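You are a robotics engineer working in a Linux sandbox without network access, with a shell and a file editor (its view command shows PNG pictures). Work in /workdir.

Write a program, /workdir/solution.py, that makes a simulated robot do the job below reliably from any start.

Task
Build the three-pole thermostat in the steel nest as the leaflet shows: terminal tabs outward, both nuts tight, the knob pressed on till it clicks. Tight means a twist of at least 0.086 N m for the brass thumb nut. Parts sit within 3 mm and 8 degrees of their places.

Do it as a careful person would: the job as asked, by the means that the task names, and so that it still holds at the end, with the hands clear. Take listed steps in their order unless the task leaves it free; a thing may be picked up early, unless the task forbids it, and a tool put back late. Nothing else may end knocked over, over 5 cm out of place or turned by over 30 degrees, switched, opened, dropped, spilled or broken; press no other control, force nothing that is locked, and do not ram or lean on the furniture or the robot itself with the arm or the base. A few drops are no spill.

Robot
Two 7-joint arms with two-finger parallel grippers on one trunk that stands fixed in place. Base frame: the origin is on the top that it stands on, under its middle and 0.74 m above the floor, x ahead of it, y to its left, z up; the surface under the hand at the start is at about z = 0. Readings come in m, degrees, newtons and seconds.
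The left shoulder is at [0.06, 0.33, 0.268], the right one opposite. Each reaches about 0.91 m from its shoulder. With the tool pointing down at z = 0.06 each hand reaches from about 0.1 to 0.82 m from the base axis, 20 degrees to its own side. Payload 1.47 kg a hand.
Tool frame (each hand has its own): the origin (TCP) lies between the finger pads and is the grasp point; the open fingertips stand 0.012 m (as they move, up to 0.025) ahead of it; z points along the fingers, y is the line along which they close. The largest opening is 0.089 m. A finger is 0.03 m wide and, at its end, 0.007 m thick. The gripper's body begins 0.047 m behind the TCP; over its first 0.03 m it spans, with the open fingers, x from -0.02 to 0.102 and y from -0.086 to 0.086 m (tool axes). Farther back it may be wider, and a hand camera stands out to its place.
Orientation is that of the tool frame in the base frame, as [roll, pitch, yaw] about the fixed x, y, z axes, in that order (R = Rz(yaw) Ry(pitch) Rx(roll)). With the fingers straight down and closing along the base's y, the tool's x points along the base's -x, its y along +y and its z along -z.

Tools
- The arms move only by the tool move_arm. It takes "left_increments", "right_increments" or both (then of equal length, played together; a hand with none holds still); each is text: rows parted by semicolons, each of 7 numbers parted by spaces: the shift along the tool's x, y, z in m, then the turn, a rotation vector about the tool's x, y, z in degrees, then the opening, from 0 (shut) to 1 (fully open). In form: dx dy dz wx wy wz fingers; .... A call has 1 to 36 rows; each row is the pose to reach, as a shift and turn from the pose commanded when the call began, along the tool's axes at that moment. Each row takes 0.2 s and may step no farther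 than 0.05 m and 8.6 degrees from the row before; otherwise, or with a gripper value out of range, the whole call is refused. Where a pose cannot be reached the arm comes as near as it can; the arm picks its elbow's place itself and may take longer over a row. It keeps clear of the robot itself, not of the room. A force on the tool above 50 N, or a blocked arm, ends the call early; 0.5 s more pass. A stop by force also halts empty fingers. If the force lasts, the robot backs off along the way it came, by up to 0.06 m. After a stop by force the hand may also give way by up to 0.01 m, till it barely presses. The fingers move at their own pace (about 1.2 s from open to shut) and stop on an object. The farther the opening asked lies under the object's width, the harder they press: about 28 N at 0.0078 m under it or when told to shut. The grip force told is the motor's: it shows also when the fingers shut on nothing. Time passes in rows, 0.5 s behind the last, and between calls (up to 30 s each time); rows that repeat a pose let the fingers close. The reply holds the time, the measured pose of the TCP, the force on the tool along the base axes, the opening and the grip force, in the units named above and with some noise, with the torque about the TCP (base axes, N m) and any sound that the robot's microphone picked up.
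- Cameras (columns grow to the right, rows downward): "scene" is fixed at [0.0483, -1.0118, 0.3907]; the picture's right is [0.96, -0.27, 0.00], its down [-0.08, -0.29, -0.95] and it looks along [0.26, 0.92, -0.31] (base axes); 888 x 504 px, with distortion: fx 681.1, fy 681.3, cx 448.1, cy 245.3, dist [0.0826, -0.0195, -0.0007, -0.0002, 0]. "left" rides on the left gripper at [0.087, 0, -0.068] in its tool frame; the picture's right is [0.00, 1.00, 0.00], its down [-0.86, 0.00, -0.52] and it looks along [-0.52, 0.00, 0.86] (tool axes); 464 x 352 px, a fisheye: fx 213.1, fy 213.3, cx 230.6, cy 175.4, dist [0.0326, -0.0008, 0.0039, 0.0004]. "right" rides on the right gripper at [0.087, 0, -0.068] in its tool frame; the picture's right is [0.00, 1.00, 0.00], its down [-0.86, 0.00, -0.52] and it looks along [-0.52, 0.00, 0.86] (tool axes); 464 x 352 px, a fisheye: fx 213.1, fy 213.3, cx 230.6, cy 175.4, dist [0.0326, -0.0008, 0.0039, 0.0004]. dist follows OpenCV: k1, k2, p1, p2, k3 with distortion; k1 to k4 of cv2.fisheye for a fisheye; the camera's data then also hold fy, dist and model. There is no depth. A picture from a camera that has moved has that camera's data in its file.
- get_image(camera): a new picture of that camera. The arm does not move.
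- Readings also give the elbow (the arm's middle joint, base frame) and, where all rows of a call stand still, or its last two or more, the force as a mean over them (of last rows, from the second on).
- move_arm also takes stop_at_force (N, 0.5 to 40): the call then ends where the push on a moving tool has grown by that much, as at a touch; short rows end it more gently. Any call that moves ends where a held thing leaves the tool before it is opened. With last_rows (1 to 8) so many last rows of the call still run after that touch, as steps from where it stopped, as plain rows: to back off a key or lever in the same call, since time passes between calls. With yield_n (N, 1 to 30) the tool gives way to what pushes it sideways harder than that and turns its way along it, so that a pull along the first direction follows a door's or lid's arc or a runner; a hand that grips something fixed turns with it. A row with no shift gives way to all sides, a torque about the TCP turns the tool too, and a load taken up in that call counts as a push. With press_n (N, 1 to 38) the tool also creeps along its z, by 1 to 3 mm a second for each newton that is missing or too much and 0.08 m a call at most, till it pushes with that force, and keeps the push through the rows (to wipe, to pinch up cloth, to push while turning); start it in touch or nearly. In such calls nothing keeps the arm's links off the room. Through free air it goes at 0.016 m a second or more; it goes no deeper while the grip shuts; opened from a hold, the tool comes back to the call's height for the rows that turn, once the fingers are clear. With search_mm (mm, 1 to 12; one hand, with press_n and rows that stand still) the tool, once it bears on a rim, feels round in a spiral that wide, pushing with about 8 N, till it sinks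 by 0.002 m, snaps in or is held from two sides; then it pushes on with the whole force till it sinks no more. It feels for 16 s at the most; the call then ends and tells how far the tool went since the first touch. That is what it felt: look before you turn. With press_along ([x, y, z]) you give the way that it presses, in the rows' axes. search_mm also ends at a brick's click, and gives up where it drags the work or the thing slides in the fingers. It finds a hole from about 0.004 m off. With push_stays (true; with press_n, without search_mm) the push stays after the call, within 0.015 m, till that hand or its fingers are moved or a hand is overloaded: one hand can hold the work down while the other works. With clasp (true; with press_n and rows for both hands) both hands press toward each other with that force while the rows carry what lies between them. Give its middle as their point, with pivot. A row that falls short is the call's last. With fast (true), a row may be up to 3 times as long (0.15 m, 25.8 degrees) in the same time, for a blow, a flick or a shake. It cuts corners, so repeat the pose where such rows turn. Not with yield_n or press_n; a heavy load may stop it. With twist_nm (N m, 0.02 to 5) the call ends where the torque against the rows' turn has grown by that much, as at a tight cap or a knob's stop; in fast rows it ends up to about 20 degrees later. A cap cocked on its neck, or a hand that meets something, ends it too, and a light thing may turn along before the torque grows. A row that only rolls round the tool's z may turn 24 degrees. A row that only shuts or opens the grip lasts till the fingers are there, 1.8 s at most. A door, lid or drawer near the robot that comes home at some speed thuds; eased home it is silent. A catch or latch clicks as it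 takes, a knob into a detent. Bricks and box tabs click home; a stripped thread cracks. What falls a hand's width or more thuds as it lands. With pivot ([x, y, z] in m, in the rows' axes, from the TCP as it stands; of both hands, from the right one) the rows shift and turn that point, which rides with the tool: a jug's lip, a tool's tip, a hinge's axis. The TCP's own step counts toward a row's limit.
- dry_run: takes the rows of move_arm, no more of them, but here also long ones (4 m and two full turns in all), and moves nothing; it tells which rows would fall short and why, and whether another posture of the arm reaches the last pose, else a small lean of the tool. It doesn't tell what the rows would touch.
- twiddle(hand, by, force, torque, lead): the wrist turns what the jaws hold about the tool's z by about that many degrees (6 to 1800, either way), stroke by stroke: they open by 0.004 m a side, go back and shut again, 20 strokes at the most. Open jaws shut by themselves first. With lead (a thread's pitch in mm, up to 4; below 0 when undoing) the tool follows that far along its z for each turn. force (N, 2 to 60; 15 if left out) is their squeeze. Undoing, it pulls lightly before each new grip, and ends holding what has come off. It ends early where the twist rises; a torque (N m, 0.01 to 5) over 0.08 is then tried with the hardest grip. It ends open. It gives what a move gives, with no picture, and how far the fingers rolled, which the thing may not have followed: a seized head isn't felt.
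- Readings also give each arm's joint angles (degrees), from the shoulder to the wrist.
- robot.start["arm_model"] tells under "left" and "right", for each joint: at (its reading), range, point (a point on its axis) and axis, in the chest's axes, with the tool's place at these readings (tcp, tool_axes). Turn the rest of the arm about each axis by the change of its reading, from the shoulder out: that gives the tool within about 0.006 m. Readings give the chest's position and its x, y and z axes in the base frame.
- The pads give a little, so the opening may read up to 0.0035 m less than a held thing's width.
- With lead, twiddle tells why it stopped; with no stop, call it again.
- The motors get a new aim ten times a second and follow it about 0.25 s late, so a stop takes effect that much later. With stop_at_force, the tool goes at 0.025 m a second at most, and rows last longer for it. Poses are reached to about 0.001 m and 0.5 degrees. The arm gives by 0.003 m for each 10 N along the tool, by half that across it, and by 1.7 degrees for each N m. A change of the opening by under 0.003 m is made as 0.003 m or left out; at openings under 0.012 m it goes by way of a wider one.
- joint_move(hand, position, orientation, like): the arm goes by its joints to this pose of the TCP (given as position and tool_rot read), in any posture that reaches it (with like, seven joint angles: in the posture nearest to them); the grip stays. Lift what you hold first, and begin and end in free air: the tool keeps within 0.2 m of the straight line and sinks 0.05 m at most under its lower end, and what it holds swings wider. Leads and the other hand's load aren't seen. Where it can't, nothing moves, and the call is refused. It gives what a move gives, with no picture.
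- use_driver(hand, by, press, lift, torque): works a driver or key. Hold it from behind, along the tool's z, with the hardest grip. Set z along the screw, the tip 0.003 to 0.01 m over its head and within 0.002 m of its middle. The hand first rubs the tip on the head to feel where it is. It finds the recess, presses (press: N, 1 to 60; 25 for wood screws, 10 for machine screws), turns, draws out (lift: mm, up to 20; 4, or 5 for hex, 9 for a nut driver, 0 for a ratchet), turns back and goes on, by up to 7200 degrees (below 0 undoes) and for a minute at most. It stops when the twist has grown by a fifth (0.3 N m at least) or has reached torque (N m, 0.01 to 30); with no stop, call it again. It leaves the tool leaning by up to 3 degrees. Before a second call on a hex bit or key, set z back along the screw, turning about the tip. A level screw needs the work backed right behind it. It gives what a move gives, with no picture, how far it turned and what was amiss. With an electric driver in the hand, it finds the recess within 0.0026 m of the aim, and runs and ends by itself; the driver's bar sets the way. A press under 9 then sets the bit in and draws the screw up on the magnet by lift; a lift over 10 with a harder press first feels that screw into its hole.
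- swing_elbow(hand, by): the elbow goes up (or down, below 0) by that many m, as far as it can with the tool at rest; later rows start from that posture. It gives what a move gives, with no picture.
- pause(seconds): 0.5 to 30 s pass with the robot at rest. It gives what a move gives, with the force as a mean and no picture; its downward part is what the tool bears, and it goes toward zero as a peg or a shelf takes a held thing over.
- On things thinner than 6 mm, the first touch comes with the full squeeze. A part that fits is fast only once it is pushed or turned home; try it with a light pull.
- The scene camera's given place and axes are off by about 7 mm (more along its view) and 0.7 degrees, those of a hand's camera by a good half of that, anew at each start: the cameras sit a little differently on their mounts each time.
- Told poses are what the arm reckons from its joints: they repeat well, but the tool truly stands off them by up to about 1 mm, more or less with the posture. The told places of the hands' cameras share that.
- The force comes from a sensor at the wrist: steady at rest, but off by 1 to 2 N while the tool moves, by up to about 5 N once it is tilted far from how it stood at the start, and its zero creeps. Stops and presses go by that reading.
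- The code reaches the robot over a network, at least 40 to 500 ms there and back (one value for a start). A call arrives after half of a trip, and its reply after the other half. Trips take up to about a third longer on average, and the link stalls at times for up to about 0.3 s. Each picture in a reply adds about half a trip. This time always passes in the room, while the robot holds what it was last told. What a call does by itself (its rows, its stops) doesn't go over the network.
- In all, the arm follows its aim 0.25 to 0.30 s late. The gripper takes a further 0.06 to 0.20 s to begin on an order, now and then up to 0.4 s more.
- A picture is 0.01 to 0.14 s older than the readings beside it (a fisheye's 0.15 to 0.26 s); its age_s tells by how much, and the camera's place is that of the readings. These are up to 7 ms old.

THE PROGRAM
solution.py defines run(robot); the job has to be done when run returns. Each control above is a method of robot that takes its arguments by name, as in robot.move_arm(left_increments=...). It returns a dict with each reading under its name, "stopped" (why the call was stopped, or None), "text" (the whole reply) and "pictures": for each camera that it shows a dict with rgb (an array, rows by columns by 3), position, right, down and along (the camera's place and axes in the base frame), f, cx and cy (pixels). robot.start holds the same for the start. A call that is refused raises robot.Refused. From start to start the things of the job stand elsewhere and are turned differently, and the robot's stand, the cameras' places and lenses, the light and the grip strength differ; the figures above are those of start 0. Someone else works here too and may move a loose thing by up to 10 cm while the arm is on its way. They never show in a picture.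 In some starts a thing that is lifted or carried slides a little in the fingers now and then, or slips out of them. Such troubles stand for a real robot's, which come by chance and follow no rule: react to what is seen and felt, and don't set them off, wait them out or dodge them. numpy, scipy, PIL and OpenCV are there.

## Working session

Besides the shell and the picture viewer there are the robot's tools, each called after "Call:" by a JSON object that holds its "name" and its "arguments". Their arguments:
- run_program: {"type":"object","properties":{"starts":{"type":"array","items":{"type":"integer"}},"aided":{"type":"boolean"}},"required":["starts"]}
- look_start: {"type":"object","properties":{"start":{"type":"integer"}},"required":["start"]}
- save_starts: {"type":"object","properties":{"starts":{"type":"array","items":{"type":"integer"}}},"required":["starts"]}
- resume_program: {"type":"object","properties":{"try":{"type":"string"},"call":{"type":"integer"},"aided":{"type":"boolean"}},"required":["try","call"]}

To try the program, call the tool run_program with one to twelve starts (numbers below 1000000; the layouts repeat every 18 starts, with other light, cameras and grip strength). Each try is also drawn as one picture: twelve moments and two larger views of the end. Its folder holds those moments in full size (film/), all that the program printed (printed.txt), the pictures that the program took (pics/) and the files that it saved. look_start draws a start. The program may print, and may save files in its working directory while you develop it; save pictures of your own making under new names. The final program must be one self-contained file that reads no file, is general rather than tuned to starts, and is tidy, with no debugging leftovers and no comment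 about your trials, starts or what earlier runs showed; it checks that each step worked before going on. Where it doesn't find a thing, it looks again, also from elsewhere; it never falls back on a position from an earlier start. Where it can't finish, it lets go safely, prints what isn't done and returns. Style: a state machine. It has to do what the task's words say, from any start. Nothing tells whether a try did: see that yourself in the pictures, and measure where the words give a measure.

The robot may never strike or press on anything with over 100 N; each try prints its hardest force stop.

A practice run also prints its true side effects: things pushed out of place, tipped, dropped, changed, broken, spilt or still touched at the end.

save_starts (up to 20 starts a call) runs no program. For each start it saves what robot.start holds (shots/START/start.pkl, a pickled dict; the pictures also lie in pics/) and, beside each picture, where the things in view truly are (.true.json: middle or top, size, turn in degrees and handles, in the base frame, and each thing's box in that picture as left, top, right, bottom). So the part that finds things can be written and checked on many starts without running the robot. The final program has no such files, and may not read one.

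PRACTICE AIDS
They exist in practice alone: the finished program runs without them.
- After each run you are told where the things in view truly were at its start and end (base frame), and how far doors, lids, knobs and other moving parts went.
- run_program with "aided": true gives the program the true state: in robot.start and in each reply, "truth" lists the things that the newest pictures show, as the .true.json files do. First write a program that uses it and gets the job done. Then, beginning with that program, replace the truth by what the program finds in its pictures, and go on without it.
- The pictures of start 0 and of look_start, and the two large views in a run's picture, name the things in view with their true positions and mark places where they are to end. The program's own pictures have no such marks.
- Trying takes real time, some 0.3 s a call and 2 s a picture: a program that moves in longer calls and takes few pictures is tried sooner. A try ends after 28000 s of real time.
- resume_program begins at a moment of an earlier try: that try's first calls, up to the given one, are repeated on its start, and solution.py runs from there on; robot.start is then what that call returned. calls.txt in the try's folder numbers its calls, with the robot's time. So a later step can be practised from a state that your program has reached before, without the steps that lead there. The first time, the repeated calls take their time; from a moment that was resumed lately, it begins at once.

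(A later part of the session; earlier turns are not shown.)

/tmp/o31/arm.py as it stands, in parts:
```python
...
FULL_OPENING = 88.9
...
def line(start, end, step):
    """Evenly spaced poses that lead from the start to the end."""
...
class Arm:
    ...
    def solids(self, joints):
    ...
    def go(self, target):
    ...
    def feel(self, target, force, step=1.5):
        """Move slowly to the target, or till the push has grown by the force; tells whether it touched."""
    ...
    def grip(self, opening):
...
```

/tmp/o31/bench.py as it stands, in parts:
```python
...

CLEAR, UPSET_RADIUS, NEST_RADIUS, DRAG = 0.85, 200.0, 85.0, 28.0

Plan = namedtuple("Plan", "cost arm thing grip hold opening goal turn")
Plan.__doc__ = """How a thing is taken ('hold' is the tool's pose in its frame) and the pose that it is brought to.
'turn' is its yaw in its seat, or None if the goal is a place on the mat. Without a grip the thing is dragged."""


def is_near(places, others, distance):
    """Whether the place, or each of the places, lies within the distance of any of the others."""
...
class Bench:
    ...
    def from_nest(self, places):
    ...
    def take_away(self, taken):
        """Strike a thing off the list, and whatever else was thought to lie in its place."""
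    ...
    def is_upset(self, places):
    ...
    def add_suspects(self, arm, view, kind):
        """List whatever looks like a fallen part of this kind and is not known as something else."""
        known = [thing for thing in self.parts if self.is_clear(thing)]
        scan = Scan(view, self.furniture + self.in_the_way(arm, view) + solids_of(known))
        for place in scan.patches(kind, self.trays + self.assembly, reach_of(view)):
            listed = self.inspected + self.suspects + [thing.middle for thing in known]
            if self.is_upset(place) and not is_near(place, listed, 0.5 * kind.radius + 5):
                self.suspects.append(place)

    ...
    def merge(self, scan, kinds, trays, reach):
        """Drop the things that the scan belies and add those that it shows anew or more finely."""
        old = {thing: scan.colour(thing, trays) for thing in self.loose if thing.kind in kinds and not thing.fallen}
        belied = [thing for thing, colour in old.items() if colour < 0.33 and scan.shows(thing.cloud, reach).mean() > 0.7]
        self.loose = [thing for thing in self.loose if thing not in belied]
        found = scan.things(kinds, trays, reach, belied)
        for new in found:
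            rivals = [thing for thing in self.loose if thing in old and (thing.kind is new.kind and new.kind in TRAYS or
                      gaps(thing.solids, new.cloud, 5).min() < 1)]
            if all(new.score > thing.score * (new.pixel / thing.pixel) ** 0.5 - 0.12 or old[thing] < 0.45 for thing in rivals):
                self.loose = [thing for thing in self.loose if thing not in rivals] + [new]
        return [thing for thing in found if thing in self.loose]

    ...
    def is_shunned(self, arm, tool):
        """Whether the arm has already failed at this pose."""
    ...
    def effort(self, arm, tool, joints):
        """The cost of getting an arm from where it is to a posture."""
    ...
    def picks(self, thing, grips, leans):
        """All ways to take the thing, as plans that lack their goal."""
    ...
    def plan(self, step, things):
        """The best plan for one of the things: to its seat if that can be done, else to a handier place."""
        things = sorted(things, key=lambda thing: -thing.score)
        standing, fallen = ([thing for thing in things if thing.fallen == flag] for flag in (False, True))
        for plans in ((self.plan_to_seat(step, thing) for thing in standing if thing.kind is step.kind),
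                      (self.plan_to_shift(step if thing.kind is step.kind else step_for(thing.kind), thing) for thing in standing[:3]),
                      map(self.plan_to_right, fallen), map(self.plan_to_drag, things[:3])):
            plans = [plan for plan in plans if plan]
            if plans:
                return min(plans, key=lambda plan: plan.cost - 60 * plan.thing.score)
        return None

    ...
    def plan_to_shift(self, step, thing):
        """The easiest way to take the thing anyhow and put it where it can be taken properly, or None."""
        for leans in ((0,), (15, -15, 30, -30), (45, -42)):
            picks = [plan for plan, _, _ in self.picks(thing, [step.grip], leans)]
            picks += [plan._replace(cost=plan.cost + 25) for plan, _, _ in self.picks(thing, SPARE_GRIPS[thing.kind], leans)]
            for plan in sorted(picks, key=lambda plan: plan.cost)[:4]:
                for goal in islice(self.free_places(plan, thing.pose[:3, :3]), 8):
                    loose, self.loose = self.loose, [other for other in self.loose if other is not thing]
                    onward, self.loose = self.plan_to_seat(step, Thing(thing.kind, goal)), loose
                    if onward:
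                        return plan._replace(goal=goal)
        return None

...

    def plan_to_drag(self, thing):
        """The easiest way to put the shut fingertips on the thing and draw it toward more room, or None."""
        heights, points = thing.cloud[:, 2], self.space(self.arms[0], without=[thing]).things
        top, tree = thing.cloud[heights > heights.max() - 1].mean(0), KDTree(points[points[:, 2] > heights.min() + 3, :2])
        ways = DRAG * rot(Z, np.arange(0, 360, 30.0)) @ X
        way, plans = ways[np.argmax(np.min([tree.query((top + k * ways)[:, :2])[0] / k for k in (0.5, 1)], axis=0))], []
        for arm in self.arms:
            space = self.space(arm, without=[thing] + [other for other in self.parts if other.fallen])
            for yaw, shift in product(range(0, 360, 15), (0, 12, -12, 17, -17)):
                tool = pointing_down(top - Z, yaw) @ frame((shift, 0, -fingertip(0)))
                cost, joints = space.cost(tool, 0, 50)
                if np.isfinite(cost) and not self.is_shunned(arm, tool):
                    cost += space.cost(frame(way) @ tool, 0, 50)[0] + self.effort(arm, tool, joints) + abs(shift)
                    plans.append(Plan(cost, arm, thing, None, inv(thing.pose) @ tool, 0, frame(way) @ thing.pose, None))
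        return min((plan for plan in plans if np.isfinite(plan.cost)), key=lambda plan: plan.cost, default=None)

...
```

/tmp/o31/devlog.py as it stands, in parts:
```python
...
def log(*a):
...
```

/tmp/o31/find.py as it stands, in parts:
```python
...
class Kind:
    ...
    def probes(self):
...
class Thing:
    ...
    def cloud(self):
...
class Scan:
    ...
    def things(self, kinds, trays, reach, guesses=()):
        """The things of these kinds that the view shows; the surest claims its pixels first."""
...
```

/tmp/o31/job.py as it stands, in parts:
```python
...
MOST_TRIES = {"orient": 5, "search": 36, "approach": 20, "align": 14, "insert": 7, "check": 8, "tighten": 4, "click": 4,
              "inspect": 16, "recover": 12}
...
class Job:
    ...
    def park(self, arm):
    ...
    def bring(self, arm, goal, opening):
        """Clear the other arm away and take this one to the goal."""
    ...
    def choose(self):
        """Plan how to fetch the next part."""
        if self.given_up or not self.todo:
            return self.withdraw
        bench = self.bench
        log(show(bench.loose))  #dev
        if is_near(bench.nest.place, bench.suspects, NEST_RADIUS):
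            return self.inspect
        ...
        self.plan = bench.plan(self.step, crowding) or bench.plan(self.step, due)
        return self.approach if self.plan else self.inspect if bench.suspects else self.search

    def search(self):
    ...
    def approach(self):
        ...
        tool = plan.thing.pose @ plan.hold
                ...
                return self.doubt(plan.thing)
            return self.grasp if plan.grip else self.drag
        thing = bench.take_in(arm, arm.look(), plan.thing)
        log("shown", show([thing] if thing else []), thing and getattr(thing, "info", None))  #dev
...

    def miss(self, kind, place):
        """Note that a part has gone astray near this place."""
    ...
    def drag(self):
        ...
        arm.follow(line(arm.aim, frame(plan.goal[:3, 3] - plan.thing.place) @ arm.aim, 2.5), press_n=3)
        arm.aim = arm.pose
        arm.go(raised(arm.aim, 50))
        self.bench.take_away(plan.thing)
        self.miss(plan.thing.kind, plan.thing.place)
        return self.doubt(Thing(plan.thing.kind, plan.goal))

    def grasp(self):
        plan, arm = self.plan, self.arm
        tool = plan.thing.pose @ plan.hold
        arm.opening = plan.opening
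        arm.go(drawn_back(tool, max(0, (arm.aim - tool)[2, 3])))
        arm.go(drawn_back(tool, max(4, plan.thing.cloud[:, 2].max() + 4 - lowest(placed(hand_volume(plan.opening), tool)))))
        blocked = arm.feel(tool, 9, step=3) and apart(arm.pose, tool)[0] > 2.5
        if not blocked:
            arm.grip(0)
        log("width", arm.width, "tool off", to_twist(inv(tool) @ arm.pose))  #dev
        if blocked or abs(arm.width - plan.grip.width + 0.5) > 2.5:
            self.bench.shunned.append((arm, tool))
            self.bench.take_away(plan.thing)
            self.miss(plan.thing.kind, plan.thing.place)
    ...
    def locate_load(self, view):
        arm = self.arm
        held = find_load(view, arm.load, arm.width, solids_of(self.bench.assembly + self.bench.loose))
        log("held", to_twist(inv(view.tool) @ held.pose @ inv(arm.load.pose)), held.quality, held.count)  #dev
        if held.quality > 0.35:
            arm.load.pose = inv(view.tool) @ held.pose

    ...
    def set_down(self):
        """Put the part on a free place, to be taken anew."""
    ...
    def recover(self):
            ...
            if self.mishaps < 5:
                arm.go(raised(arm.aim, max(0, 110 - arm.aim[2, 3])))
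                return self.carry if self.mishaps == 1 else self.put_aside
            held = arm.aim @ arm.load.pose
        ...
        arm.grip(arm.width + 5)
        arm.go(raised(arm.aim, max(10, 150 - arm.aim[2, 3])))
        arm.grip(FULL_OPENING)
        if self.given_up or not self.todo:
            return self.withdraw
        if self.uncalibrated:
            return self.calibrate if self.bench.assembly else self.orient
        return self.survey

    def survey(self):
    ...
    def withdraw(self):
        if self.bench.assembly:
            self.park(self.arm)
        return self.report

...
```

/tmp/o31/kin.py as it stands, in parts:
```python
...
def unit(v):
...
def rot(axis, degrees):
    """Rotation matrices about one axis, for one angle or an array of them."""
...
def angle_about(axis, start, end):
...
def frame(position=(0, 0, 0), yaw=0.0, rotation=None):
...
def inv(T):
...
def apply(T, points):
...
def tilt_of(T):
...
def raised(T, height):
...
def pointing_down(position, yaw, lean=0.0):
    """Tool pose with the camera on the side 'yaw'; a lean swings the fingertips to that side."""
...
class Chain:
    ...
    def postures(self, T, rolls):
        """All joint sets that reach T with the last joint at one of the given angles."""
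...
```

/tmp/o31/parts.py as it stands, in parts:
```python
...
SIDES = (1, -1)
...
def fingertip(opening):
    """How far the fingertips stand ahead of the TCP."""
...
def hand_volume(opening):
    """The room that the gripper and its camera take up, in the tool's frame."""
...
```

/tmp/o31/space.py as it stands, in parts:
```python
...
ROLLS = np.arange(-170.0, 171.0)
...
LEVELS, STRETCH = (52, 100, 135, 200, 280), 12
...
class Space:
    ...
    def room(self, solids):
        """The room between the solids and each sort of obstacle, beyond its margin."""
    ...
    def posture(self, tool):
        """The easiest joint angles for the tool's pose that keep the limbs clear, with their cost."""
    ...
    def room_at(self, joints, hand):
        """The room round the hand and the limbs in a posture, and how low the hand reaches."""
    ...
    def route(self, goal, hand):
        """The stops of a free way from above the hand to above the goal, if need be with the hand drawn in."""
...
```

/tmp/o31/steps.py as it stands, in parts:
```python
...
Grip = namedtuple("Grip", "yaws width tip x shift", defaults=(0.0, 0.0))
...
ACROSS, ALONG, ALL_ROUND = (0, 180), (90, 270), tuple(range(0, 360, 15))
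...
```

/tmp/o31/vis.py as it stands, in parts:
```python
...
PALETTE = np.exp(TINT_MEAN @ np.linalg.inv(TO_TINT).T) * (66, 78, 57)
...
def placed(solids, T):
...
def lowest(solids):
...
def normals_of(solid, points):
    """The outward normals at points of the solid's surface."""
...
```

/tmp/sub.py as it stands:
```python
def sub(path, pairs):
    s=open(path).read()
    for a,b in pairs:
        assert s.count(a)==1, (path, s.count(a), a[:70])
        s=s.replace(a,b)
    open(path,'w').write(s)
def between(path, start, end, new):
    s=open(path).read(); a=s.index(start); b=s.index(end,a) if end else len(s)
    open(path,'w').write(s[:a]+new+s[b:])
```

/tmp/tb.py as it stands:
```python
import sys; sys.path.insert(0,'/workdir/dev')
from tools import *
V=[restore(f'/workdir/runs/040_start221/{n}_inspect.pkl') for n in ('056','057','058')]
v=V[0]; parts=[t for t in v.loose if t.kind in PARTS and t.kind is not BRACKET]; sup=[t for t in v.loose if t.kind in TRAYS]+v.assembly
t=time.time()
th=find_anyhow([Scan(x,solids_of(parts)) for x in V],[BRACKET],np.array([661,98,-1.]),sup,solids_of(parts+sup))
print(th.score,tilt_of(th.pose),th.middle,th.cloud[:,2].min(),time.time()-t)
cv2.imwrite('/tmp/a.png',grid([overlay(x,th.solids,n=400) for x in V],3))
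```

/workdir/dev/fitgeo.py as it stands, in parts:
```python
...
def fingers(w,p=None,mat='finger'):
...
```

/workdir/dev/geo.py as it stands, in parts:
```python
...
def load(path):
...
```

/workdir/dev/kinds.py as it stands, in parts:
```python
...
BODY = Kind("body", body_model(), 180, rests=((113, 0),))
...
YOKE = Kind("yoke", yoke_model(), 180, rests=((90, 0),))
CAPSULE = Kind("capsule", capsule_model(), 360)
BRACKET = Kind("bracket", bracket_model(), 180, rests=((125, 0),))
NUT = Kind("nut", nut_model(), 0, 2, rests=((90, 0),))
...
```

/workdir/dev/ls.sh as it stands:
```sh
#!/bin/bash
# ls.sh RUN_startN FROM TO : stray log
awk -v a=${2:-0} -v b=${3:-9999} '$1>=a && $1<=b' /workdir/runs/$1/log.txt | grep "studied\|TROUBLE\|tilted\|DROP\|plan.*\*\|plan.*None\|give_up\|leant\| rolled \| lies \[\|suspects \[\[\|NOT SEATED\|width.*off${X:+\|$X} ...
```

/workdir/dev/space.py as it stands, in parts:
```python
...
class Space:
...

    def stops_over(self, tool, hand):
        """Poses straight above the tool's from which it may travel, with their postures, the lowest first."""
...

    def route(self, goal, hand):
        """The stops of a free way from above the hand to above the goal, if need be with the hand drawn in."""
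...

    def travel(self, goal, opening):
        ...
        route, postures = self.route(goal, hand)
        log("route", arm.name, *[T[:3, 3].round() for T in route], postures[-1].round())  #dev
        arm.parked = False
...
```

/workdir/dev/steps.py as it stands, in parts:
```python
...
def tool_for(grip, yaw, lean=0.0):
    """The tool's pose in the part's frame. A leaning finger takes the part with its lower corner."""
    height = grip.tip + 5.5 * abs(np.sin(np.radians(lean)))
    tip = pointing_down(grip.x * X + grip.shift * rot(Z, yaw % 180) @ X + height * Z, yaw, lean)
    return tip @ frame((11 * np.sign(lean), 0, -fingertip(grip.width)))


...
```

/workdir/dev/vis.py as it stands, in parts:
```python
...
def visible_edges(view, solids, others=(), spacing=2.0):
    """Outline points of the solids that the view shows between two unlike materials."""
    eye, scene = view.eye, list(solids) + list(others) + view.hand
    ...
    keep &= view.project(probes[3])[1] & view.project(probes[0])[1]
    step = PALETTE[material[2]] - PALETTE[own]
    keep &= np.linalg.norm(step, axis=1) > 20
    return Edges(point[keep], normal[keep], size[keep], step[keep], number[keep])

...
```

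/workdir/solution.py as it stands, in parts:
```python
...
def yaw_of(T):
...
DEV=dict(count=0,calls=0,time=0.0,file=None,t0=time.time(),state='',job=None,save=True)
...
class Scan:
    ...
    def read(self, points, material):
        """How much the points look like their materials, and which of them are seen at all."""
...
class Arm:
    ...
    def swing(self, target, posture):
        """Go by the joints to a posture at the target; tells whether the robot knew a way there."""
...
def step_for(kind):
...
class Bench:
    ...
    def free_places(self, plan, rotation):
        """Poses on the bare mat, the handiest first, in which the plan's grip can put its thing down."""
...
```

```bash
cd /workdir/dev; PYTHONPATH=/tmp python - <<'E'
from sub import *
sub('kinds.py',[('rests=((125, 0),))','rests=((125, 0), (150, 90)))')])
sub('vis.py',[('''    """Outline points of the solids that the view shows between two unlike materials."""''',
'''    """Outline points that the view shows between two unlike materials; an overhanging face only mirrors the mat."""'''),
('''    step = PALETTE[material[2]] - PALETTE[own]
''','''    inner = eye + np.minimum(depth[0], 2 * reach)[:, None] * unit(probes[0] - eye)
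    keep &= (number > 0) | (normals_of(solids[0], inner)[:, 2] > -0.3)
    step = PALETTE[material[2]] - PALETTE[own]
''')])
sub('steps.py',[('''A leaning finger takes the part with its lower corner."""
    height = grip.tip + 5.5 * abs(np.sin(np.radians(lean)))
    tip = pointing_down(grip.x * X + grip.shift * rot(Z, yaw % 180) @ X + height * Z, yaw, lean)
''','''A leaning finger takes the part with its lower corner."""
    height, shift = grip.tip + 5.5 * abs(np.sin(np.radians(lean))), 0 if lean else grip.shift
    tip = pointing_down(grip.x * X + shift * rot(Z, yaw % 180) @ X + height * Z, yaw, lean)
''')])
sub('bench.py',[('CLEAR, UPSET_RADIUS, NEST_RADIUS, DRAG = 0.85, 200.0, 85.0, 28.0','CLEAR, UPSET_RADIUS, NEST_RADIUS, DRAG = 0.85, 200.0, 85.0, 28.0\nTOPPLING_OPENING, TOPPLING_RISE = 16.0, 18.0'),
("Without a grip the thing is dragged.","Without a grip the thing is dragged\nunder the shut fingertips, or toppled with the side of the open fingers."),
("(45, -42)):","(-36, -42, 45)):"),
('''        found = scan.things(kinds, trays, reach, belied)
''','''        found = [thing for thing in scan.things(kinds, trays, reach, belied) if is_near(thing.place, self.spots, 90)]
'''),
('''            if self.is_upset(place) and not is_near(place, listed, 0.5 * kind.radius + 5):''',
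'''            if self.is_upset(place) and is_near(place, self.spots, 90) and not is_near(place, listed, 0.5 * kind.radius + 5):'''),
('map(self.plan_to_right, fallen), map','map(self.plan_to_topple, fallen), map(self.plan_to_right, fallen), map'),
('''    def plan_to_drag(self, thing):''','''    def plan_to_topple(self, thing):
        """The easiest way to push a long part that lies on its side over onto its foot, or None."""
        if thing.kind not in (BODY, YOKE, BRACKET) or not 60 < tilt_of(thing.pose) < 165:
            return None
        way, heights, plans = unit(np.cross(thing.pose[:3, 0], Z)), thing.cloud[:, 2], []
        way *= -1 if way @ thing.pose[:3, 2] > 0 else 1
        along = (thing.cloud - thing.middle) @ way
        start = along[heights > 0.6 * heights.max()].min() - 25
        tip = thing.middle * (1, 1, 0) + start * way + Z * max(heights.max() - TOPPLING_RISE - 10, heights.min() + 3)
        push = frame((along.max() + 4 - start) * way)
        for arm, side, lean in product(self.arms, SIDES, (0, 15, -15)):
            space = self.space(arm, without=[thing])
            tool = pointing_down(tip + Z * abs(lean) / 4, angle_about(Z, X, side * way), lean)
            tool = tool @ frame((0, 0, -fingertip(TOPPLING_OPENING)))
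            cost, joints = space.cost(tool, TOPPLING_OPENING, 60)
            if np.isfinite(cost) and not self.is_shunned(arm, tool):
                cost += space.cost(raised(push @ tool, TOPPLING_RISE), TOPPLING_OPENING, 50)[0]
                cost += 4 * abs(lean) + self.effort(arm, tool, joints)
                plans.append(Plan(cost, arm, thing, None, inv(thing.pose) @ tool, TOPPLING_OPENING, push @ thing.pose, None))
        return min((plan for plan in plans if np.isfinite(plan.cost)), key=lambda plan: plan.cost, default=None)

    def plan_to_drag(self, thing):''')])
between('space.py','    def stops_over(','    def route(','''    def leads(self, start, joints, end, hand):
        """Whether the hand and the limbs keep clear as the tool goes in a line and the joints follow it."""
        least = np.minimum(self.room_at(joints, hand)[0] - 2, -self.leeway)
        least[0] -= 99 * np.allclose(start[:2], end[:2])
        for pose in line(start, end, 30):
            options = self.arm.chain.postures(pose, ROLLS)
            if not len(options):
                return False
            joints = options[np.argmin(np.linalg.norm(options - joints, axis=1))]
            if np.any(self.room_at(joints, hand)[0] < least):
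                return False
        return True

    def stops_over(self, tool, hand):
        """Poses above the tool's from which it may travel, with their postures, the lowest first. Where the limbs
        lack the room for the way straight up, it slants away from the shoulder."""
        here, outward = tool is self.arm.aim, unit((tool[:3, 3] - self.arm.chain.shoulder) * (1, 1, 0))
        for rise in sorted({max(0.0, level - lowest(placed(hand, tool))) for level in LEVELS}):
            if here and not rise:
                yield tool, self.arm.joints
                continue
            for slant in (0, 0.7, 1.4):
                stop = frame(rise * (Z + slant * outward)) @ tool
                joints = self.posture(stop)[0]
                way = (tool, self.arm.joints, stop) if here else (stop, joints, tool)
                if joints is not None and self.leads(*way, hand):
                    yield stop, joints
                    break

    def hand(self, opening):
        """The room that the hand takes up with its load, or on its way to the opening."""
        return hand_volume(self.arm.width) + (self.arm.load.solids if self.arm.load else hand_volume(opening))

    def lift(self, level):
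        """Take the hand up to the level, or as near to it as there is room."""
        hand = self.hand(self.arm.width)
        stops = [stop for stop, _ in self.stops_over(self.arm.aim, hand) if lowest(placed(hand, stop)) < level + 1]
        if stops:
            self.arm.go(stops[-1])

''')
sub('space.py',[('''        arm = self.arm
        hand = hand_volume(arm.width) + (arm.load.solids if arm.load else hand_volume(opening))
''','''        arm, hand = self.arm, self.hand(opening)
'''),
('''        log("route", arm.name,''','''        if not np.allclose(route[0][:2], arm.aim[:2]) or not np.allclose(route[-1][:2], goal[:2]): log("SLANT", arm.aim[:3, 3], goal[:3, 3])  #dev
        log("route", arm.name,''')])
sub('job.py',[('''            return self.grasp if plan.grip else self.drag
        thing''','''            return self.grasp if plan.grip else self.topple if plan.opening else self.drag
        thing'''),
('''        arm.aim = arm.pose
        arm.go(raised(arm.aim, 50))
        self.bench.take_away(plan.thing)
''','''        arm.aim = arm.pose
        return self.leave()

    def topple(self):
        """Push a part that lies on its side over onto its foot; the fingers rise with its upper edge."""
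        plan, arm = self.plan, self.arm
        start, way = plan.thing.pose @ plan.hold, (plan.goal - plan.thing.pose)[:3, 3] * (1, 1, 0)
        for target in (start, frame(26 * unit(way) + TOPPLING_RISE * Z) @ start, frame(way + TOPPLING_RISE * Z) @ start):
            if arm.feel(target, 9, step=3):
                self.bench.shunned.append((arm, start))
                break
        return self.leave()

    def leave(self):
        """Lift the hand off a part that it has shoved, and have the part's new place inspected."""
        plan, arm = self.plan, self.arm
        arm.go(raised(arm.aim, 50))
        self.bench.take_away(plan.thing)
'''),
('''        return self.approach if self.plan else self.inspect if bench.suspects else self.search
''','''        if due and not self.plan:
            bench.shunned.clear()
        return self.approach if self.plan else self.inspect if bench.suspects else self.search
'''),
('''        arm = self.arm
        if arm.load and arm.width > self.plan.grip.width - 4:''','''        arm = self.arm
        if not self.bench.assembly:
            return self.report if self.given_up else self.orient
        if arm.load and arm.width > self.plan.grip.width - 4:'''),
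('''                arm.go(raised(arm.aim, max(0, 110 - arm.aim[2, 3])))
''','''                self.bench.space(arm, travelling=True).lift(LEVELS[1])
'''),
('''        arm.go(raised(arm.aim, max(10, 150 - arm.aim[2, 3])))
''','''        self.bench.space(arm, travelling=True).lift(LEVELS[2])
'''),
('''        if self.uncalibrated:
            return self.calibrate if self.bench.assembly else self.orient
        return self.survey
''','''        return self.calibrate if self.uncalibrated else self.survey
'''),
('''        if self.bench.assembly:
            self.park(self.arm)
''','''        self.park(self.arm)
''')])
E
OMP_NUM_THREADS=1 python /tmp/tb.py; (OMP_NUM_THREADS=1 python fake.py 3 -v > /tmp/f3.txt 2>&1 &  OMP_NUM_THREADS=1 python fake.py 5 -v > /tmp/f5.txt 2>&1; wait); tail -n1 /tmp/f3.txt /tmp/f5.txt | cut -c1-400; grep -h "SLANT\|TROUBLE\|near" /tmp/f3.txt /tmp/f5.txt | cut -c1-150; grep -A8 "plan right nut(78" /tmp/f3.txt | cut -c1-200
```

```text
0.7520661157024794 128.09666567837286 [659.73 105.95  11.54] -0.5764147110534168 3.218775987625122
==> /tmp/f3.txt <==
3 t560 cpu110 sw24 swR56*shift(433,-189) swR8 teR47 teR30 teR42 teR27 teR44 teR25 brR17 brR29 brR29 yoR18 caR21 brR19 nuR9 nuR49*shift(274,51) nuR13 knL44*shift(233,-68) knL3

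==> /tmp/f5.txt <==
5 t588 cpu65 sw20 swL32*shift(135,-133) swL24 teL39 teL28 teL38 teL29 teL37 teL26 brL27 brL45 brL43 yoL15 caL26 brR41*shift(455,-137) brR14 nuR7 nuR25*shift(455,-97) nuR9 knR1
  56  104.4       near -1 move_arm left [-18.  43.  62. 109. -45.  57.  64.]
  57  104.4       near -1 swing_elbow left [-18.  43.  62. 109. -45.  57.  64.]
  58  105.9       near 3 move_arm left [-16.  43.  58. 110. -45.  54.  64.]
  61  110.0 SLANT [497.4   21.45  59.93] [348.17 -81.43  75.88]
 254  443.4 plan right nut(78,-217,-53|1.00) (16, 2.5, 0.0, 0.0) 30 cost 66.12 None [274.04  51.23   0.     0.     0.   -53.  ] leans -36.00 -36.00
 254  443.4 route right [429. -29. 159.] [  79. -211.   81.] [ 82. -21.  -1. 166.  -1.  71.   0.]
 256  447.2       q [-46.  19. 102. 137. -20.  62.  42.]
 256  447.2 elbow 16.05 [-46.  19. 102. 137. -20.  62.  42.]
 257  447.2       ~ swing_elbow {'by': 0.016048942627414475} z 125.3 F [0.0, 0.0, 0.0] w 30.0 []
 257  447.2 elbow now None [-46.  19. 102. 137. -20.  62.  42.] (0.004369582688674663, 1.91324255826154e-06)
 258  449.3 elbow 23.58 [-50.  26. 118. 151. -21.  69.  32.]
 259  449.3       ~ swing_elbow {'by': 0.02357560287716592} z 100.4 F [0.0, 0.0, 0.0] w 30.0 []
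 259  449.3 elbow now None [-50.  26. 118. 151. -21.  69.  32.] (0.0035091795480371242, 2.5041624127813325e-06)
```

```bash
cd /workdir/dev; PYTHONPATH=/tmp python - <<'E'
from sub import *
sub('space.py',[('''        least = np.minimum(self.room_at(joints, hand)[0] - 2, -self.leeway)
        least[0] -= 99 * np.allclose(start[:2], end[:2])
        for pose in line(start, end, 30):
''','''        least, upright = np.minimum(self.room_at(joints, hand)[0] - 2, -self.leeway), np.allclose(start[:2], end[:2])
        least[0] = -np.inf if upright else 0
        for pose in line(start, end, 30 if upright else 15):
''')])
E
cat > xtop.py <<'E'
from job import *
MOST_TRIES["search"] = 12
class Toppler(Job):
    def carry(self):
        arm, bench, rng = self.arm, self.bench, self.rng
        if self.plan.turn is None:
            return super().carry()
        log("DONE", self.step.name, dict(self.tries))
        self.tries.clear(); bench.shunned.clear()
        if not self.rounds:
            self.plan = self.plan._replace(goal=self.plan.thing.pose, turn=None)
            super().carry(); self.set_down(); self.todo = []
            return self.choose
        self.rounds -= 1
        # put it back, then knock it over from a steep lean
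        kind = self.step.kind
        spot = next(bench.free_places(self.plan, self.plan.thing.pose[:3, :3]), self.plan.thing.pose)
        self.plan = self.plan._replace(goal=spot, turn=None)
        super().carry()
        for roll in rng.permutation([1, -1]):
            held = arm.aim @ arm.load.pose
            tipped = frame(held[:3, 3] * (1, 1, 0) + Z * 75, rotation=held[:3, :3] @ rot(X, roll * {BRACKET: 84., BODY: 78., YOKE: 72.}[kind]))
            tool = tipped @ inv(arm.load.pose)
            tool = raised(tool, 12 - lowest(placed(hand_volume(arm.width + 30), tool)))
            space = bench.space(arm)
            if space.posture(tool)[0] is not None and space.room(placed(hand_volume(80), tool)).min() > 0:
                arm.go(raised(arm.aim, 70))
                arm.swing(raised(tool, 60), space.posture(tool)[0]); arm.go(tool)
                break
        log("DROPPING", kind.name, arm.aim[:3, 3], tilt_of(arm.aim @ arm.load.pose))
        arm.grip(arm.width + 30)
        place = (arm.aim @ arm.load.pose)[:3, 3]
        arm.load = None
        self.miss(kind, place)
        arm.go(raised(arm.aim, 90))
        down = pointing_down(place * (1, 1, 0) + 170 * Z, yaw_of(self.plan.goal @ self.plan.hold @ frame(rotation=rot(X, 180.))))
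        arm.swing(down, bench.space(arm).posture(down)[0])
        return self.recover
    def give_up(self):
        log("give_up", self.step.name, dict(self.tries))
        return super().give_up()
def run(robot):
    DEV["file"] = open("log.txt", "w"); DEV["most"] = 2000
    job = Toppler(robot); DEV["job"] = job
    job.rng = rng = np.random.default_rng(int(robot.start["right_joint angles"][0] * 10) % 1000 + 7)
    job.todo = [step_for([BRACKET, BRACKET, BODY][rng.integers(3)])]; job.rounds = 3
    job.run(job.orient)
E
python build.py exp xtop; python -c "
import ast;ast.parse(open('/workdir/solution.py').read())"
python - <<'E'
import pickle,numpy as np
for n in range(18):
    s=pickle.load(open(f'/workdir/shots/{n}/start.pkl','rb')); print(n,'bbB'[np.random.default_rng(int(s["right_joint angles"][0] * 10) % 1000 + 7).integers(3)],end='; ')
E
```

```text
0 B; 1 b; 2 b; 3 b; 4 b; 5 b; 6 b; 7 b; 8 b; 9 b; 10 B; 11 b; 12 B; 13 B; 14 b; 15 b; 16 B; 17 b; 
```

```bash
cd /workdir/dev; cat > xtop.py <<'E'
from job import *
MOST_TRIES["search"] = 10
class Toppler(Job):
    def grasp(self):
        bench, thing = self.bench, self.plan.thing
        if self.plan.turn is None:
            return super().grasp()
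        log("DONE", self.step.name, dict(self.tries))
        self.tries.clear(); bench.shunned.clear()
        grip, lean = (Grip(ALONG, 6, 17), -36) if thing.kind is BRACKET else (Grip(ALONG, 82, 4), -15)
        options = []
        for plan, _, space in bench.picks(thing, [grip], (lean,)) if self.rounds else []:
            for spot in bench.spots[np.argsort(np.linalg.norm(bench.spots - thing.place, axis=1))[:40:3]]:
                if bench.from_nest(spot) < 170 or np.linalg.norm(space.things[:, :2] - spot[:2], axis=1).min() < 90: continue
                for yaw in range(0, 360, 30):
                    tool = pointing_down(spot * (1, 1, 0) + 70 * Z, yaw, 68)
                    tool = raised(tool, 6 - min(lowest(placed(hand_volume(FULL_OPENING), tool)), apply(tool @ inv(plan.hold), thing.kind.cloud)[:, 2].min()))
                    cost = space.cost(tool, FULL_OPENING, 60)[0]
                    if np.isfinite(cost): options.append((cost + plan.cost + np.linalg.norm(spot - thing.place) / 10, plan, tool))
        if not options:
            self.todo = []
            return self.choose
        self.rounds -= 1
        _, self.plan, tool = min(options, key=lambda o: o[0])
        self.bring(self.plan.arm, raised(thing.pose @ self.plan.hold, 75), self.plan.opening)
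        super().grasp()
        arm = self.arm
        self.bring(arm, raised(tool, 50), 0); arm.go(tool)
        log("DROPPING", thing.kind.name, arm.aim[:3, 3], tilt_of(arm.aim @ arm.load.pose))
        arm.grip(arm.width + 30)
        self.miss(thing.kind, (arm.aim @ arm.load.pose)[:3, 3])
        arm.load = None
        arm.go(arm.aim @ frame((0, 0, -45)))
        arm.go(raised(arm.aim, 70))
        return self.recover
    def give_up(self):
        log("give_up", self.step.name, dict(self.tries))
        return super().give_up()
def run(robot):
    DEV["file"] = open("log.txt", "w"); DEV["most"] = 1800
    job = Toppler(robot); DEV["job"] = job
    job.rng = rng = np.random.default_rng(int(robot.start["right_joint angles"][0] * 10) % 1000 + 7)
    job.todo = [step_for([BRACKET, BRACKET, BODY][rng.integers(3)])]; job.rounds = 2
    job.run(job.orient)
E
python build.py exp xtop
```

```text
(no output)
```

Call:
{"name": "run_program", "arguments": {"starts": [0,1,2,10], "aided": true}}

```text
start 0: the program ran to its end; ended at 170 s after 64 calls; force stops 0; side effects: none; picture: runs/041_start0/film.png
truly, at the start (base frame, m): ceramic switch body middle [0.222, 0.233, 0.036], turned -124.0 degrees; brass terminal middle [0.195, 0.076, 0.013], turned -107.0 degrees; brass terminal middle [0.185, 0.032, 0.013], turned -102.0 degrees; brass terminal middle [0.176, -0.011, 0.013], turned -97.0 degrees; brass terminal middle [0.24, 0.065, 0.013], turned -107.0 degrees; brass terminal middle [0.23, 0.022, 0.013], turned -102.0 degrees; brass terminal middle [0.221, -0.021, 0.013], turned -97.0 degrees; contact bridge middle [0.404, 0.064, 0.02], turned -59.0 degrees; contact bridge middle [0.425, 0.025, 0.02], turned -63.0 degrees;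 contact bridge middle [0.445, -0.013, 0.02], turned -67.0 degrees; pusher yoke middle [0.222, -0.238, 0.005], turned 136.0 degrees; sensor capsule middle [0.492, -0.486, 0.008], turned -2.0 degrees; spindle bracket middle [0.331, -0.487, 0.016], turned -163.0 degrees; brass thumb nut middle [0.334, -0.254, 0.005], turned 84.0 degrees; brass thumb nut middle [0.395, -0.363, 0.005], turned 162.0 degrees; dial knob middle [0.413, -0.23, 0.01], turned 33.0 degrees
truly, at the end (base frame, m): ceramic switch body middle [0.252, 0.21, 0.036], turned -124.0 degrees; brass terminal middle [0.195, 0.076, 0.013], turned -107.0 degrees; brass terminal middle [0.185, 0.032, 0.013], turned -102.0 degrees; brass terminal middle [0.176, -0.011, 0.013], turned -97.0 degrees; brass terminal middle [0.24, 0.065, 0.013], turned -107.0 degrees; brass terminal middle [0.23, 0.022, 0.013], turned -102.0 degrees; brass terminal middle [0.221, -0.021, 0.013], turned -97.0 degrees; contact bridge middle [0.404, 0.064, 0.02], turned -59.0 degrees; contact bridge middle [0.425, 0.025, 0.02], turned -63.0 degrees; contact bridge middle [0.445, -0.013, 0.02], turned -67.0 degrees; pusher yoke middle [0.222, -0.238, 0.005], turned 136.0 degrees; sensor capsule middle [0.492, -0.486, 0.008], turned -2.0 degrees; spindle bracket middle [0.331, -0.487, 0.016], turned -163.0 degrees; brass thumb nut middle [0.334, -0.254, 0.005], turned 84.0 degrees; brass thumb nut middle [0.395, -0.363, 0.005], turned 162.0 degrees; dial knob middle [0.413, -0.23, 0.01], turned 33.0 degrees
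The thermostat is built.

start 1: the program ran to its end; ended at 355 s after 145 calls; force stops 0; side effects: none; picture: runs/041_start1/film.png
truly, at the start (base frame, m): ceramic switch body middle [0.42, 0.32, 0.036], turned 54.0 degrees; brass terminal middle [0.183, 0.194, 0.013], turned -78.0 degrees; brass terminal middle [0.195, 0.151, 0.013], turned -73.0 degrees; brass terminal middle [0.207, 0.108, 0.013], turned -68.0 degrees; brass terminal middle [0.227, 0.206, 0.013], turned -78.0 degrees; brass terminal middle [0.239, 0.163, 0.013], turned -73.0 degrees; brass terminal middle [0.251, 0.121, 0.013], turned -68.0 degrees; contact bridge middle [0.384, 0.157, 0.02], turned -75.0 degrees; contact bridge middle [0.394, 0.114, 0.02], turned -79.0 degrees; contact bridge middle [0.403, 0.071, 0.02], turned -83.0 degrees; pusher yoke middle [0.387, -0.336, 0.005], turned -133.0 degrees; sensor capsule middle [0.159, -0.082, 0.008], turned -39.0 degrees; spindle bracket middle [0.38, -0.23, 0.016], turned 155.0 degrees; brass thumb nut middle [0.264, -0.116, 0.005], turned 66.0 degrees; brass thumb nut middle [0.182, -0.259, 0.005], turned 15.0 degrees; dial knob middle [0.353, -0.135, 0.01], turned -6.0 degrees
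truly, at the end (base frame, m): ceramic switch body middle [0.42, 0.32, 0.036], turned 54.0 degrees; brass terminal middle [0.183, 0.194, 0.013], turned -78.0 degrees; brass terminal middle [0.195, 0.151, 0.013], turned -73.0 degrees; brass terminal middle [0.207, 0.108, 0.013], turned -68.0 degrees; brass terminal middle [0.227, 0.206, 0.013], turned -78.0 degrees; brass terminal middle [0.239, 0.163, 0.013], turned -73.0 degrees; brass terminal middle [0.251, 0.121, 0.013], turned -68.0 degrees; contact bridge middle [0.384, 0.157, 0.02], turned -75.0 degrees; contact bridge middle [0.394, 0.114, 0.02], turned -79.0 degrees; contact bridge middle [0.403, 0.071, 0.02], turned -83.0 degrees; pusher yoke middle [0.387, -0.336, 0.005], turned -133.0 degrees; sensor capsule middle [0.159, -0.082, 0.008], turned -39.0 degrees; spindle bracket middle [0.285, -0.229, 0.011], turned -150.0 degrees; brass thumb nut middle [0.264, -0.116, 0.005], turned 66.0 degrees; brass thumb nut middle [0.182, -0.259, 0.005], turned 15.0 degrees; dial knob middle [0.353, -0.135, 0.01], turned -6.0 degrees
Not done: bracket

start 2: the program ran to its end; ended at 936 s after 365 calls; force stops 0; side effects: none; picture: runs/041_start2/film.png
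truly, at the start (base frame, m): ceramic switch body middle [0.266, 0.337, 0.036], turned 144.0 degrees; brass terminal middle [0.225, 0.053, 0.013], turned -89.0 degrees; brass terminal middle [0.229, 0.008, 0.013], turned -84.0 degrees; brass terminal middle [0.234, -0.036, 0.013], turned -79.0 degrees; brass terminal middle [0.271, 0.057, 0.013], turned -89.0 degrees; brass terminal middle [0.275, 0.013, 0.013], turned -84.0 degrees; brass terminal middle [0.279, -0.032, 0.013], turned -79.0 degrees; contact bridge middle [0.481, 0.132, 0.02], turned -74.0 degrees; contact bridge middle [0.491, 0.09, 0.02], turned -78.0 degrees; contact bridge middle [0.501, 0.047, 0.02], turned -82.0 degrees; pusher yoke middle [0.286, -0.297, 0.005], turned -143.0 degrees; sensor capsule middle [0.227, -0.144, 0.008], turned -88.0 degrees; spindle bracket middle [0.487, -0.315, 0.016], turned -40.0 degrees; brass thumb nut middle [0.436, -0.108, 0.005], turned 42.0 degrees; brass thumb nut middle [0.336, -0.18, 0.005], turned -59.0 degrees; dial knob middle [0.346, -0.414, 0.01], turned -52.0 degrees
truly, at the end (base frame, m): ceramic switch body middle [0.266, 0.337, 0.036], turned 144.0 degrees; brass terminal middle [0.225, 0.053, 0.013], turned -89.0 degrees; brass terminal middle [0.229, 0.008, 0.013], turned -84.0 degrees; brass terminal middle [0.234, -0.036, 0.013], turned -79.0 degrees; brass terminal middle [0.271, 0.057, 0.013], turned -89.0 degrees; brass terminal middle [0.275, 0.013, 0.013], turned -84.0 degrees; brass terminal middle [0.279, -0.032, 0.013], turned -79.0 degrees; contact bridge middle [0.481, 0.132, 0.02], turned -74.0 degrees; contact bridge middle [0.491, 0.09, 0.02], turned -78.0 degrees; contact bridge middle [0.501, 0.047, 0.02], turned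 -82.0 degrees; pusher yoke middle [0.286, -0.297, 0.005], turned -143.0 degrees; sensor capsule middle [0.227, -0.144, 0.008], turned -88.0 degrees; spindle bracket middle [0.495, -0.337, 0.016], turned -117.0 degrees; brass thumb nut middle [0.494, -0.177, 0.005], turned 42.0 degrees; brass thumb nut middle [0.336, -0.179, 0.005], turned -59.0 degrees; dial knob middle [0.346, -0.414, 0.01], turned -52.0 degrees
The thermostat is built.

start 10: the program ran to its end; ended at 210 s after 81 calls; force stops 0; side effects: none; picture: runs/041_start10/film.png
truly, at the start (base frame, m): ceramic switch body middle [0.261, 0.398, 0.036], turned 5.0 degrees; brass terminal middle [0.187, 0.227, 0.013], turned -124.0 degrees; brass terminal middle [0.164, 0.189, 0.013], turned -119.0 degrees; brass terminal middle [0.142, 0.15, 0.013], turned -114.0 degrees; brass terminal middle [0.226, 0.204, 0.013], turned -124.0 degrees; brass terminal middle [0.204, 0.165, 0.013], turned -119.0 degrees; brass terminal middle [0.182, 0.127, 0.013], turned -114.0 degrees; contact bridge middle [0.406, 0.295, 0.02], turned -86.0 degrees; contact bridge middle [0.406, 0.251, 0.02], turned -90.0 degrees; contact bridge middle [0.407, 0.207, 0.02], turned -94.0 degrees; pusher yoke middle [0.411, 0.066, 0.005], turned 161.0 degrees; sensor capsule middle [0.346, -0.15, 0.008], turned -18.0 degrees; spindle bracket middle [0.267, -0.444, 0.016], turned 98.0 degrees; brass thumb nut middle [0.363, -0.259, 0.005], turned -142.0 degrees; brass thumb nut middle [0.447, -0.159, 0.005], turned -44.0 degrees; dial knob middle [0.214, -0.201, 0.01], turned 20.0 degrees
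truly, at the end (base frame, m): ceramic switch body middle [0.17, -0.078, 0.036], turned 5.0 degrees; brass terminal middle [0.187, 0.227, 0.013], turned -124.0 degrees; brass terminal middle [0.164, 0.189, 0.013], turned -119.0 degrees; brass terminal middle [0.142, 0.15, 0.013], turned -114.0 degrees; brass terminal middle [0.226, 0.204, 0.013], turned -124.0 degrees; brass terminal middle [0.204, 0.165, 0.013], turned -119.0 degrees; brass terminal middle [0.182, 0.127, 0.013], turned -114.0 degrees; contact bridge middle [0.406, 0.295, 0.02], turned -86.0 degrees; contact bridge middle [0.406, 0.251, 0.02], turned -90.0 degrees; contact bridge middle [0.407, 0.207, 0.02], turned -94.0 degrees; pusher yoke middle [0.411, 0.066, 0.005], turned 161.0 degrees; sensor capsule middle [0.346, -0.15, 0.008], turned -18.0 degrees; spindle bracket middle [0.267, -0.444, 0.016], turned 98.0 degrees; brass thumb nut middle [0.363, -0.259, 0.005], turned -142.0 degrees; brass thumb nut middle [0.447, -0.159, 0.005], turned -44.0 degrees; dial knob middle [0.214, -0.201, 0.01], turned 20.0 degrees
The thermostat is built.
```

```bash
cd /workdir/dev; for n in 0 1 2 10; do echo "--$n"; X="DONE\|== topple\|SLANT" ./ls.sh 041_start$n | grep -v "tool off\|true tilted" | cut -c1-150; done
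```

```text
--0
40 plan right body(222,233,56|0.95) (8.5, 32, -35.0, 0.0) 22.50 cost 66.75 None [252.02 209.41 0. 0. -0. 55.61] leans -15.00 -15.00
56 DONE switch body {'orient': 1, 'calibrate': 2, 'choose': 2, 'approach': 3, 'grasp': 2, 'carry': 1, 'set_down': 1}
--1
42 DONE bracket {'orient': 1, 'calibrate': 2, 'choose': 1, 'approach': 1, 'grasp': 1}
63 DROPPING bracket [ 292.16 -244.73 25.36] 104.03
70 suspects [[279.0, -219.0, -1.0], [344.0, -127.0, -1.0]]
87 studied [ 344.45 -126.72 -1. ] 3 ('yoke(344,-105,63|0.39)', 178.0, ([ 343.77, -104.65, 12.27]))
101 studied [ 279.24 -218.61 -1. ] 3 ('yoke(290,-224,-150|0.56)', 55.0, ([ 288.55, -220.73, 23.32]))
106 suspects [[96.0, -221.0, -1.0]]
118 studied [ 95.54 -220.66 -1. ] 3 ('brac(58,-264,174|0.30)', 169.0, ([ 60.89, -264.22, 15.13]))
139 == give_up bracket
139 give_up bracket {'recover': 1, 'survey': 1, 'choose': 14, 'inspect': 3, 'search': 11}
--2
37 plan right nut(438,-108,0|0.87) (16, 2.5, 0.0, 8) 30 cost 49.33 None [ 495.34 -177.95 0. -0. 0. 0. ] leans -0.00 -0.00
53 DONE bracket {'orient': 1, 'calibrate': 2, 'choose': 2, 'approach': 2, 'grasp': 2, 'carry': 1, 'set_down': 1}
64 DROPPING bracket [ 454.62 -337.81 25.45] 104.03
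71 suspects [[441.0, -312.0, -1.0]]
85 studied [ 440.63 -312.16 -1. ] 3 ('brac(439,-312,31|0.77)', 127.0, ([ 445.72, -322.97, 12.43]))
85 plan right brac*(439,-312,31|0.77) None 16.00 cost 13.86 None [ 409.02 -261.41 21.86 123.17 33.79 17.18] leans 0.00 0.00
89 lies [ 0.51 -0.01 0. 0. 0. -0.72] 0.85 57
89 == topple bracket
105 studied [ 415.5 -272.23 0.56] 3 ('brac(415,-269,31|0.84)', 127.0, ([ 421.15, -279.41, 11.8 ]))
105 plan right brac*(415,-269,31|0.84) None 16.00 cost 13.00 None [ 384.82 -217.64 21.22 123.18 33.48 16.9 ] leans -0.00 -0.00
109 lies [ 0.24 -0.21 0. 0. 0. -0.1 ] 0.94 63
109 == topple bracket
126 studied [ 391.23 -228.52 0. ] 3 ('brac(390,-225,31|0.79)', 127.0, ([ 396.02, -236.16, 12.03]))
126 plan right brac*(390,-225,31|0.79) None 16.00 cost 10.20 None [ 359.4 -174.53 21.47 123.22 33.76 17.03] leans -0.00 -0.00
129 lies [-0.29 0.73 0. 0. 0. 0.04] 1.00 48
129 == topple bracket
146 studied [ 365.85 -185.36 0.14] 3 ('brac(371,-202,25|0.94)', 126.0, ([ 376.48, -213.12, 11.43]))
146 plan right brac*(371,-202,25|0.94) None 16.00 cost 10.25 None [ 346.63 -148.06 20.79 124.13 27.14 13.64] leans 0.00 0.00
149 lies [-0.46 0.45 0. -0. 0. -0.27] 0.92 60
149 == topple bracket
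166 studied [ 351.91 -159.58 0. ] 3 ('brac(357,-177,14|0.92)', 18.0, ([ 358.26, -181.7 , 20.76]))
166 plan right brac*(357,-177,14|0.92) (39.6, 0, 0.0, 0.0) 48.60 cost 80.44 None [ 494.64 -337.95 0.01 0. -0.02 14.42] leans 0.00 0.00
171 lies [ 1.11 0.07 0. 0. 0. -0.36] 0.98 184
185 DONE bracket {'recover': 1, 'survey': 1, 'choose': 7, 'inspect': 5, 'approach': 6, 'topple': 4, 'grasp': 2, 'carry': 1, 'set_down': 1}
197 DROPPING bracket [ 494.59 -337.94 25.24] 104.03
204 suspects [[481.0, -309.0, -1.0], [276.0, -296.0, -1.0], [194.0, -264.0, -1.0]]
217 studied [ 194.09 -264.3 -1. ] 3 ('brac(167,-287,60|0.18)', 116.0, ([ 161.61, -300.23, 19.11]))
229 studied [ 276.25 -296.05 -1. ] 3 ('brac(261,-299,-124|0.17)', 130.0, ([ 251.21, -291.52, 19.65]))
246 studied [ 481.31 -309.13 -1. ] 3 ('brac(479,-309,32|0.83)', 127.0, ([ 485.48, -319.49, 12.39]))
246 plan right brac*(479,-309,32|0.83) None 16.00 cost 6.10 None [ 448.64 -257.93 21.87 123.45 33.78 17.46] leans -0.00 -0.00
249 lies [ 0.07 0.64 0. 0. -0. 0.01] 1.00 48
249 == topple bracket
264 studied [ 455.15 -268.69 0.48] 3 ('brac(454,-266,31|0.92)', 128.0, ([ 460.48, -276.55, 11.33]))
264 plan right brac*(454,-266,31|0.92) None 16.00 cost 10.19 None [ 423.85 -214.66 20.94 124.04 33.75 16.98] leans -0.00 -0.00
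268 lies [-0.14 0.62 0. -0. 0. -0.41] 0.86 60
268 == topple bracket
285 studied [ 430.24 -225.38 0. ] 3 ('brac(429,-222,31|0.78)', 127.0, ([ 435.08, -232.64, 11.69]))
285 plan right brac*(429,-222,31|0.78) None 16.00 cost 9.17 None [ 398.76 -170.78 21.17 123.43 33.46 16.86] leans 0.00 0.00
288 lies [-0.37 0.61 0. 0. 0. 0.06] 1.00 48
288 == topple bracket
305 studied [ 405.15 -181.63 0. ] 3 ('brac(413,-195,29|0.92)', 127.0, ([ 418.85, -206.4 , 11.66]))
305 plan right brac*(413,-195,29|0.92) None 16.00 cost 13.32 None [ 384.16 -143.55 21.18 124. 31.78 16.1 ] leans 0.00 0.00
309 lies [-0. 0.5 0. 0. 0. -0.49] 0.91 61
309 == topple bracket
326 studied [ 390.25 -154.52 0. ] 3 ('brac(399,-167,17|0.89)', 30.0, ([ 400.98, -174.29, 22.92]))
326 plan right brac*(399,-167,17|0.89) None 0 cost 6.80 None [ 398.78 -194.74 9.27 29.75 4.18 16.18] leans -0.00 -0.00
329 lies [-0.4 0.65 0. 0. -0. -0.03] 0.92 166
345 studied [ 400.98 -202.29 0. ] 3 ('brac(399,-175,18|0.92)', 19.0, ([ 400.39, -179.62, 20.34]))
345 plan right brac*(399,-175,18|0.92) (39.6, 0, 0.0, 0.0) 48.60 cost 77.22 None [ 494.64 -337.94 0.04 0.03 -0.05 62.94] leans 0.00 0.00
348 lies [-0.49 -0.47 0. -0. -0. -0.06] 0.99 174
361 DONE bracket {'recover': 1, 'survey': 1, 'choose': 10, 'inspect': 8, 'approach': 7, 'topple': 4, 'drag': 1, 'grasp': 2, 'carry': 1, 'set_down': 1}
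--10
41 plan left body(261,398,5|0.95) (8.5, 32, 35.0, 0.0) 22.50 cost 90.49 None [168.87 -77.84 0. 0. -0. 4.91] leans -0.00 -0.00
44 plan left body(260,398,5|0.94) (8.5, 32, 35.0, 0.0) 22.50 cost 74.84 None [168.87 -77.84 0. -0. 0. 4.83] leans 0.00 0.00
50 plan left body(261,397,5|0.95) (8.5, 32, 35.0, 0.0) 22.50 cost 90.94 None [168.87 -77.84 0. -0. -0. 4.83] leans -0.00 -0.00
54 plan left body(260,398,5|0.93) (8.5, 32, 35.0, 0.0) 22.50 cost 74.77 None [168.87 -77.84 0. -0. -0. 4.8 ] leans -0.00 -0.00
75 DONE switch body {'orient': 1, 'calibrate': 2, 'choose': 2, 'approach': 7, 'grasp': 2, 'carry': 1, 'set_down': 1}
```

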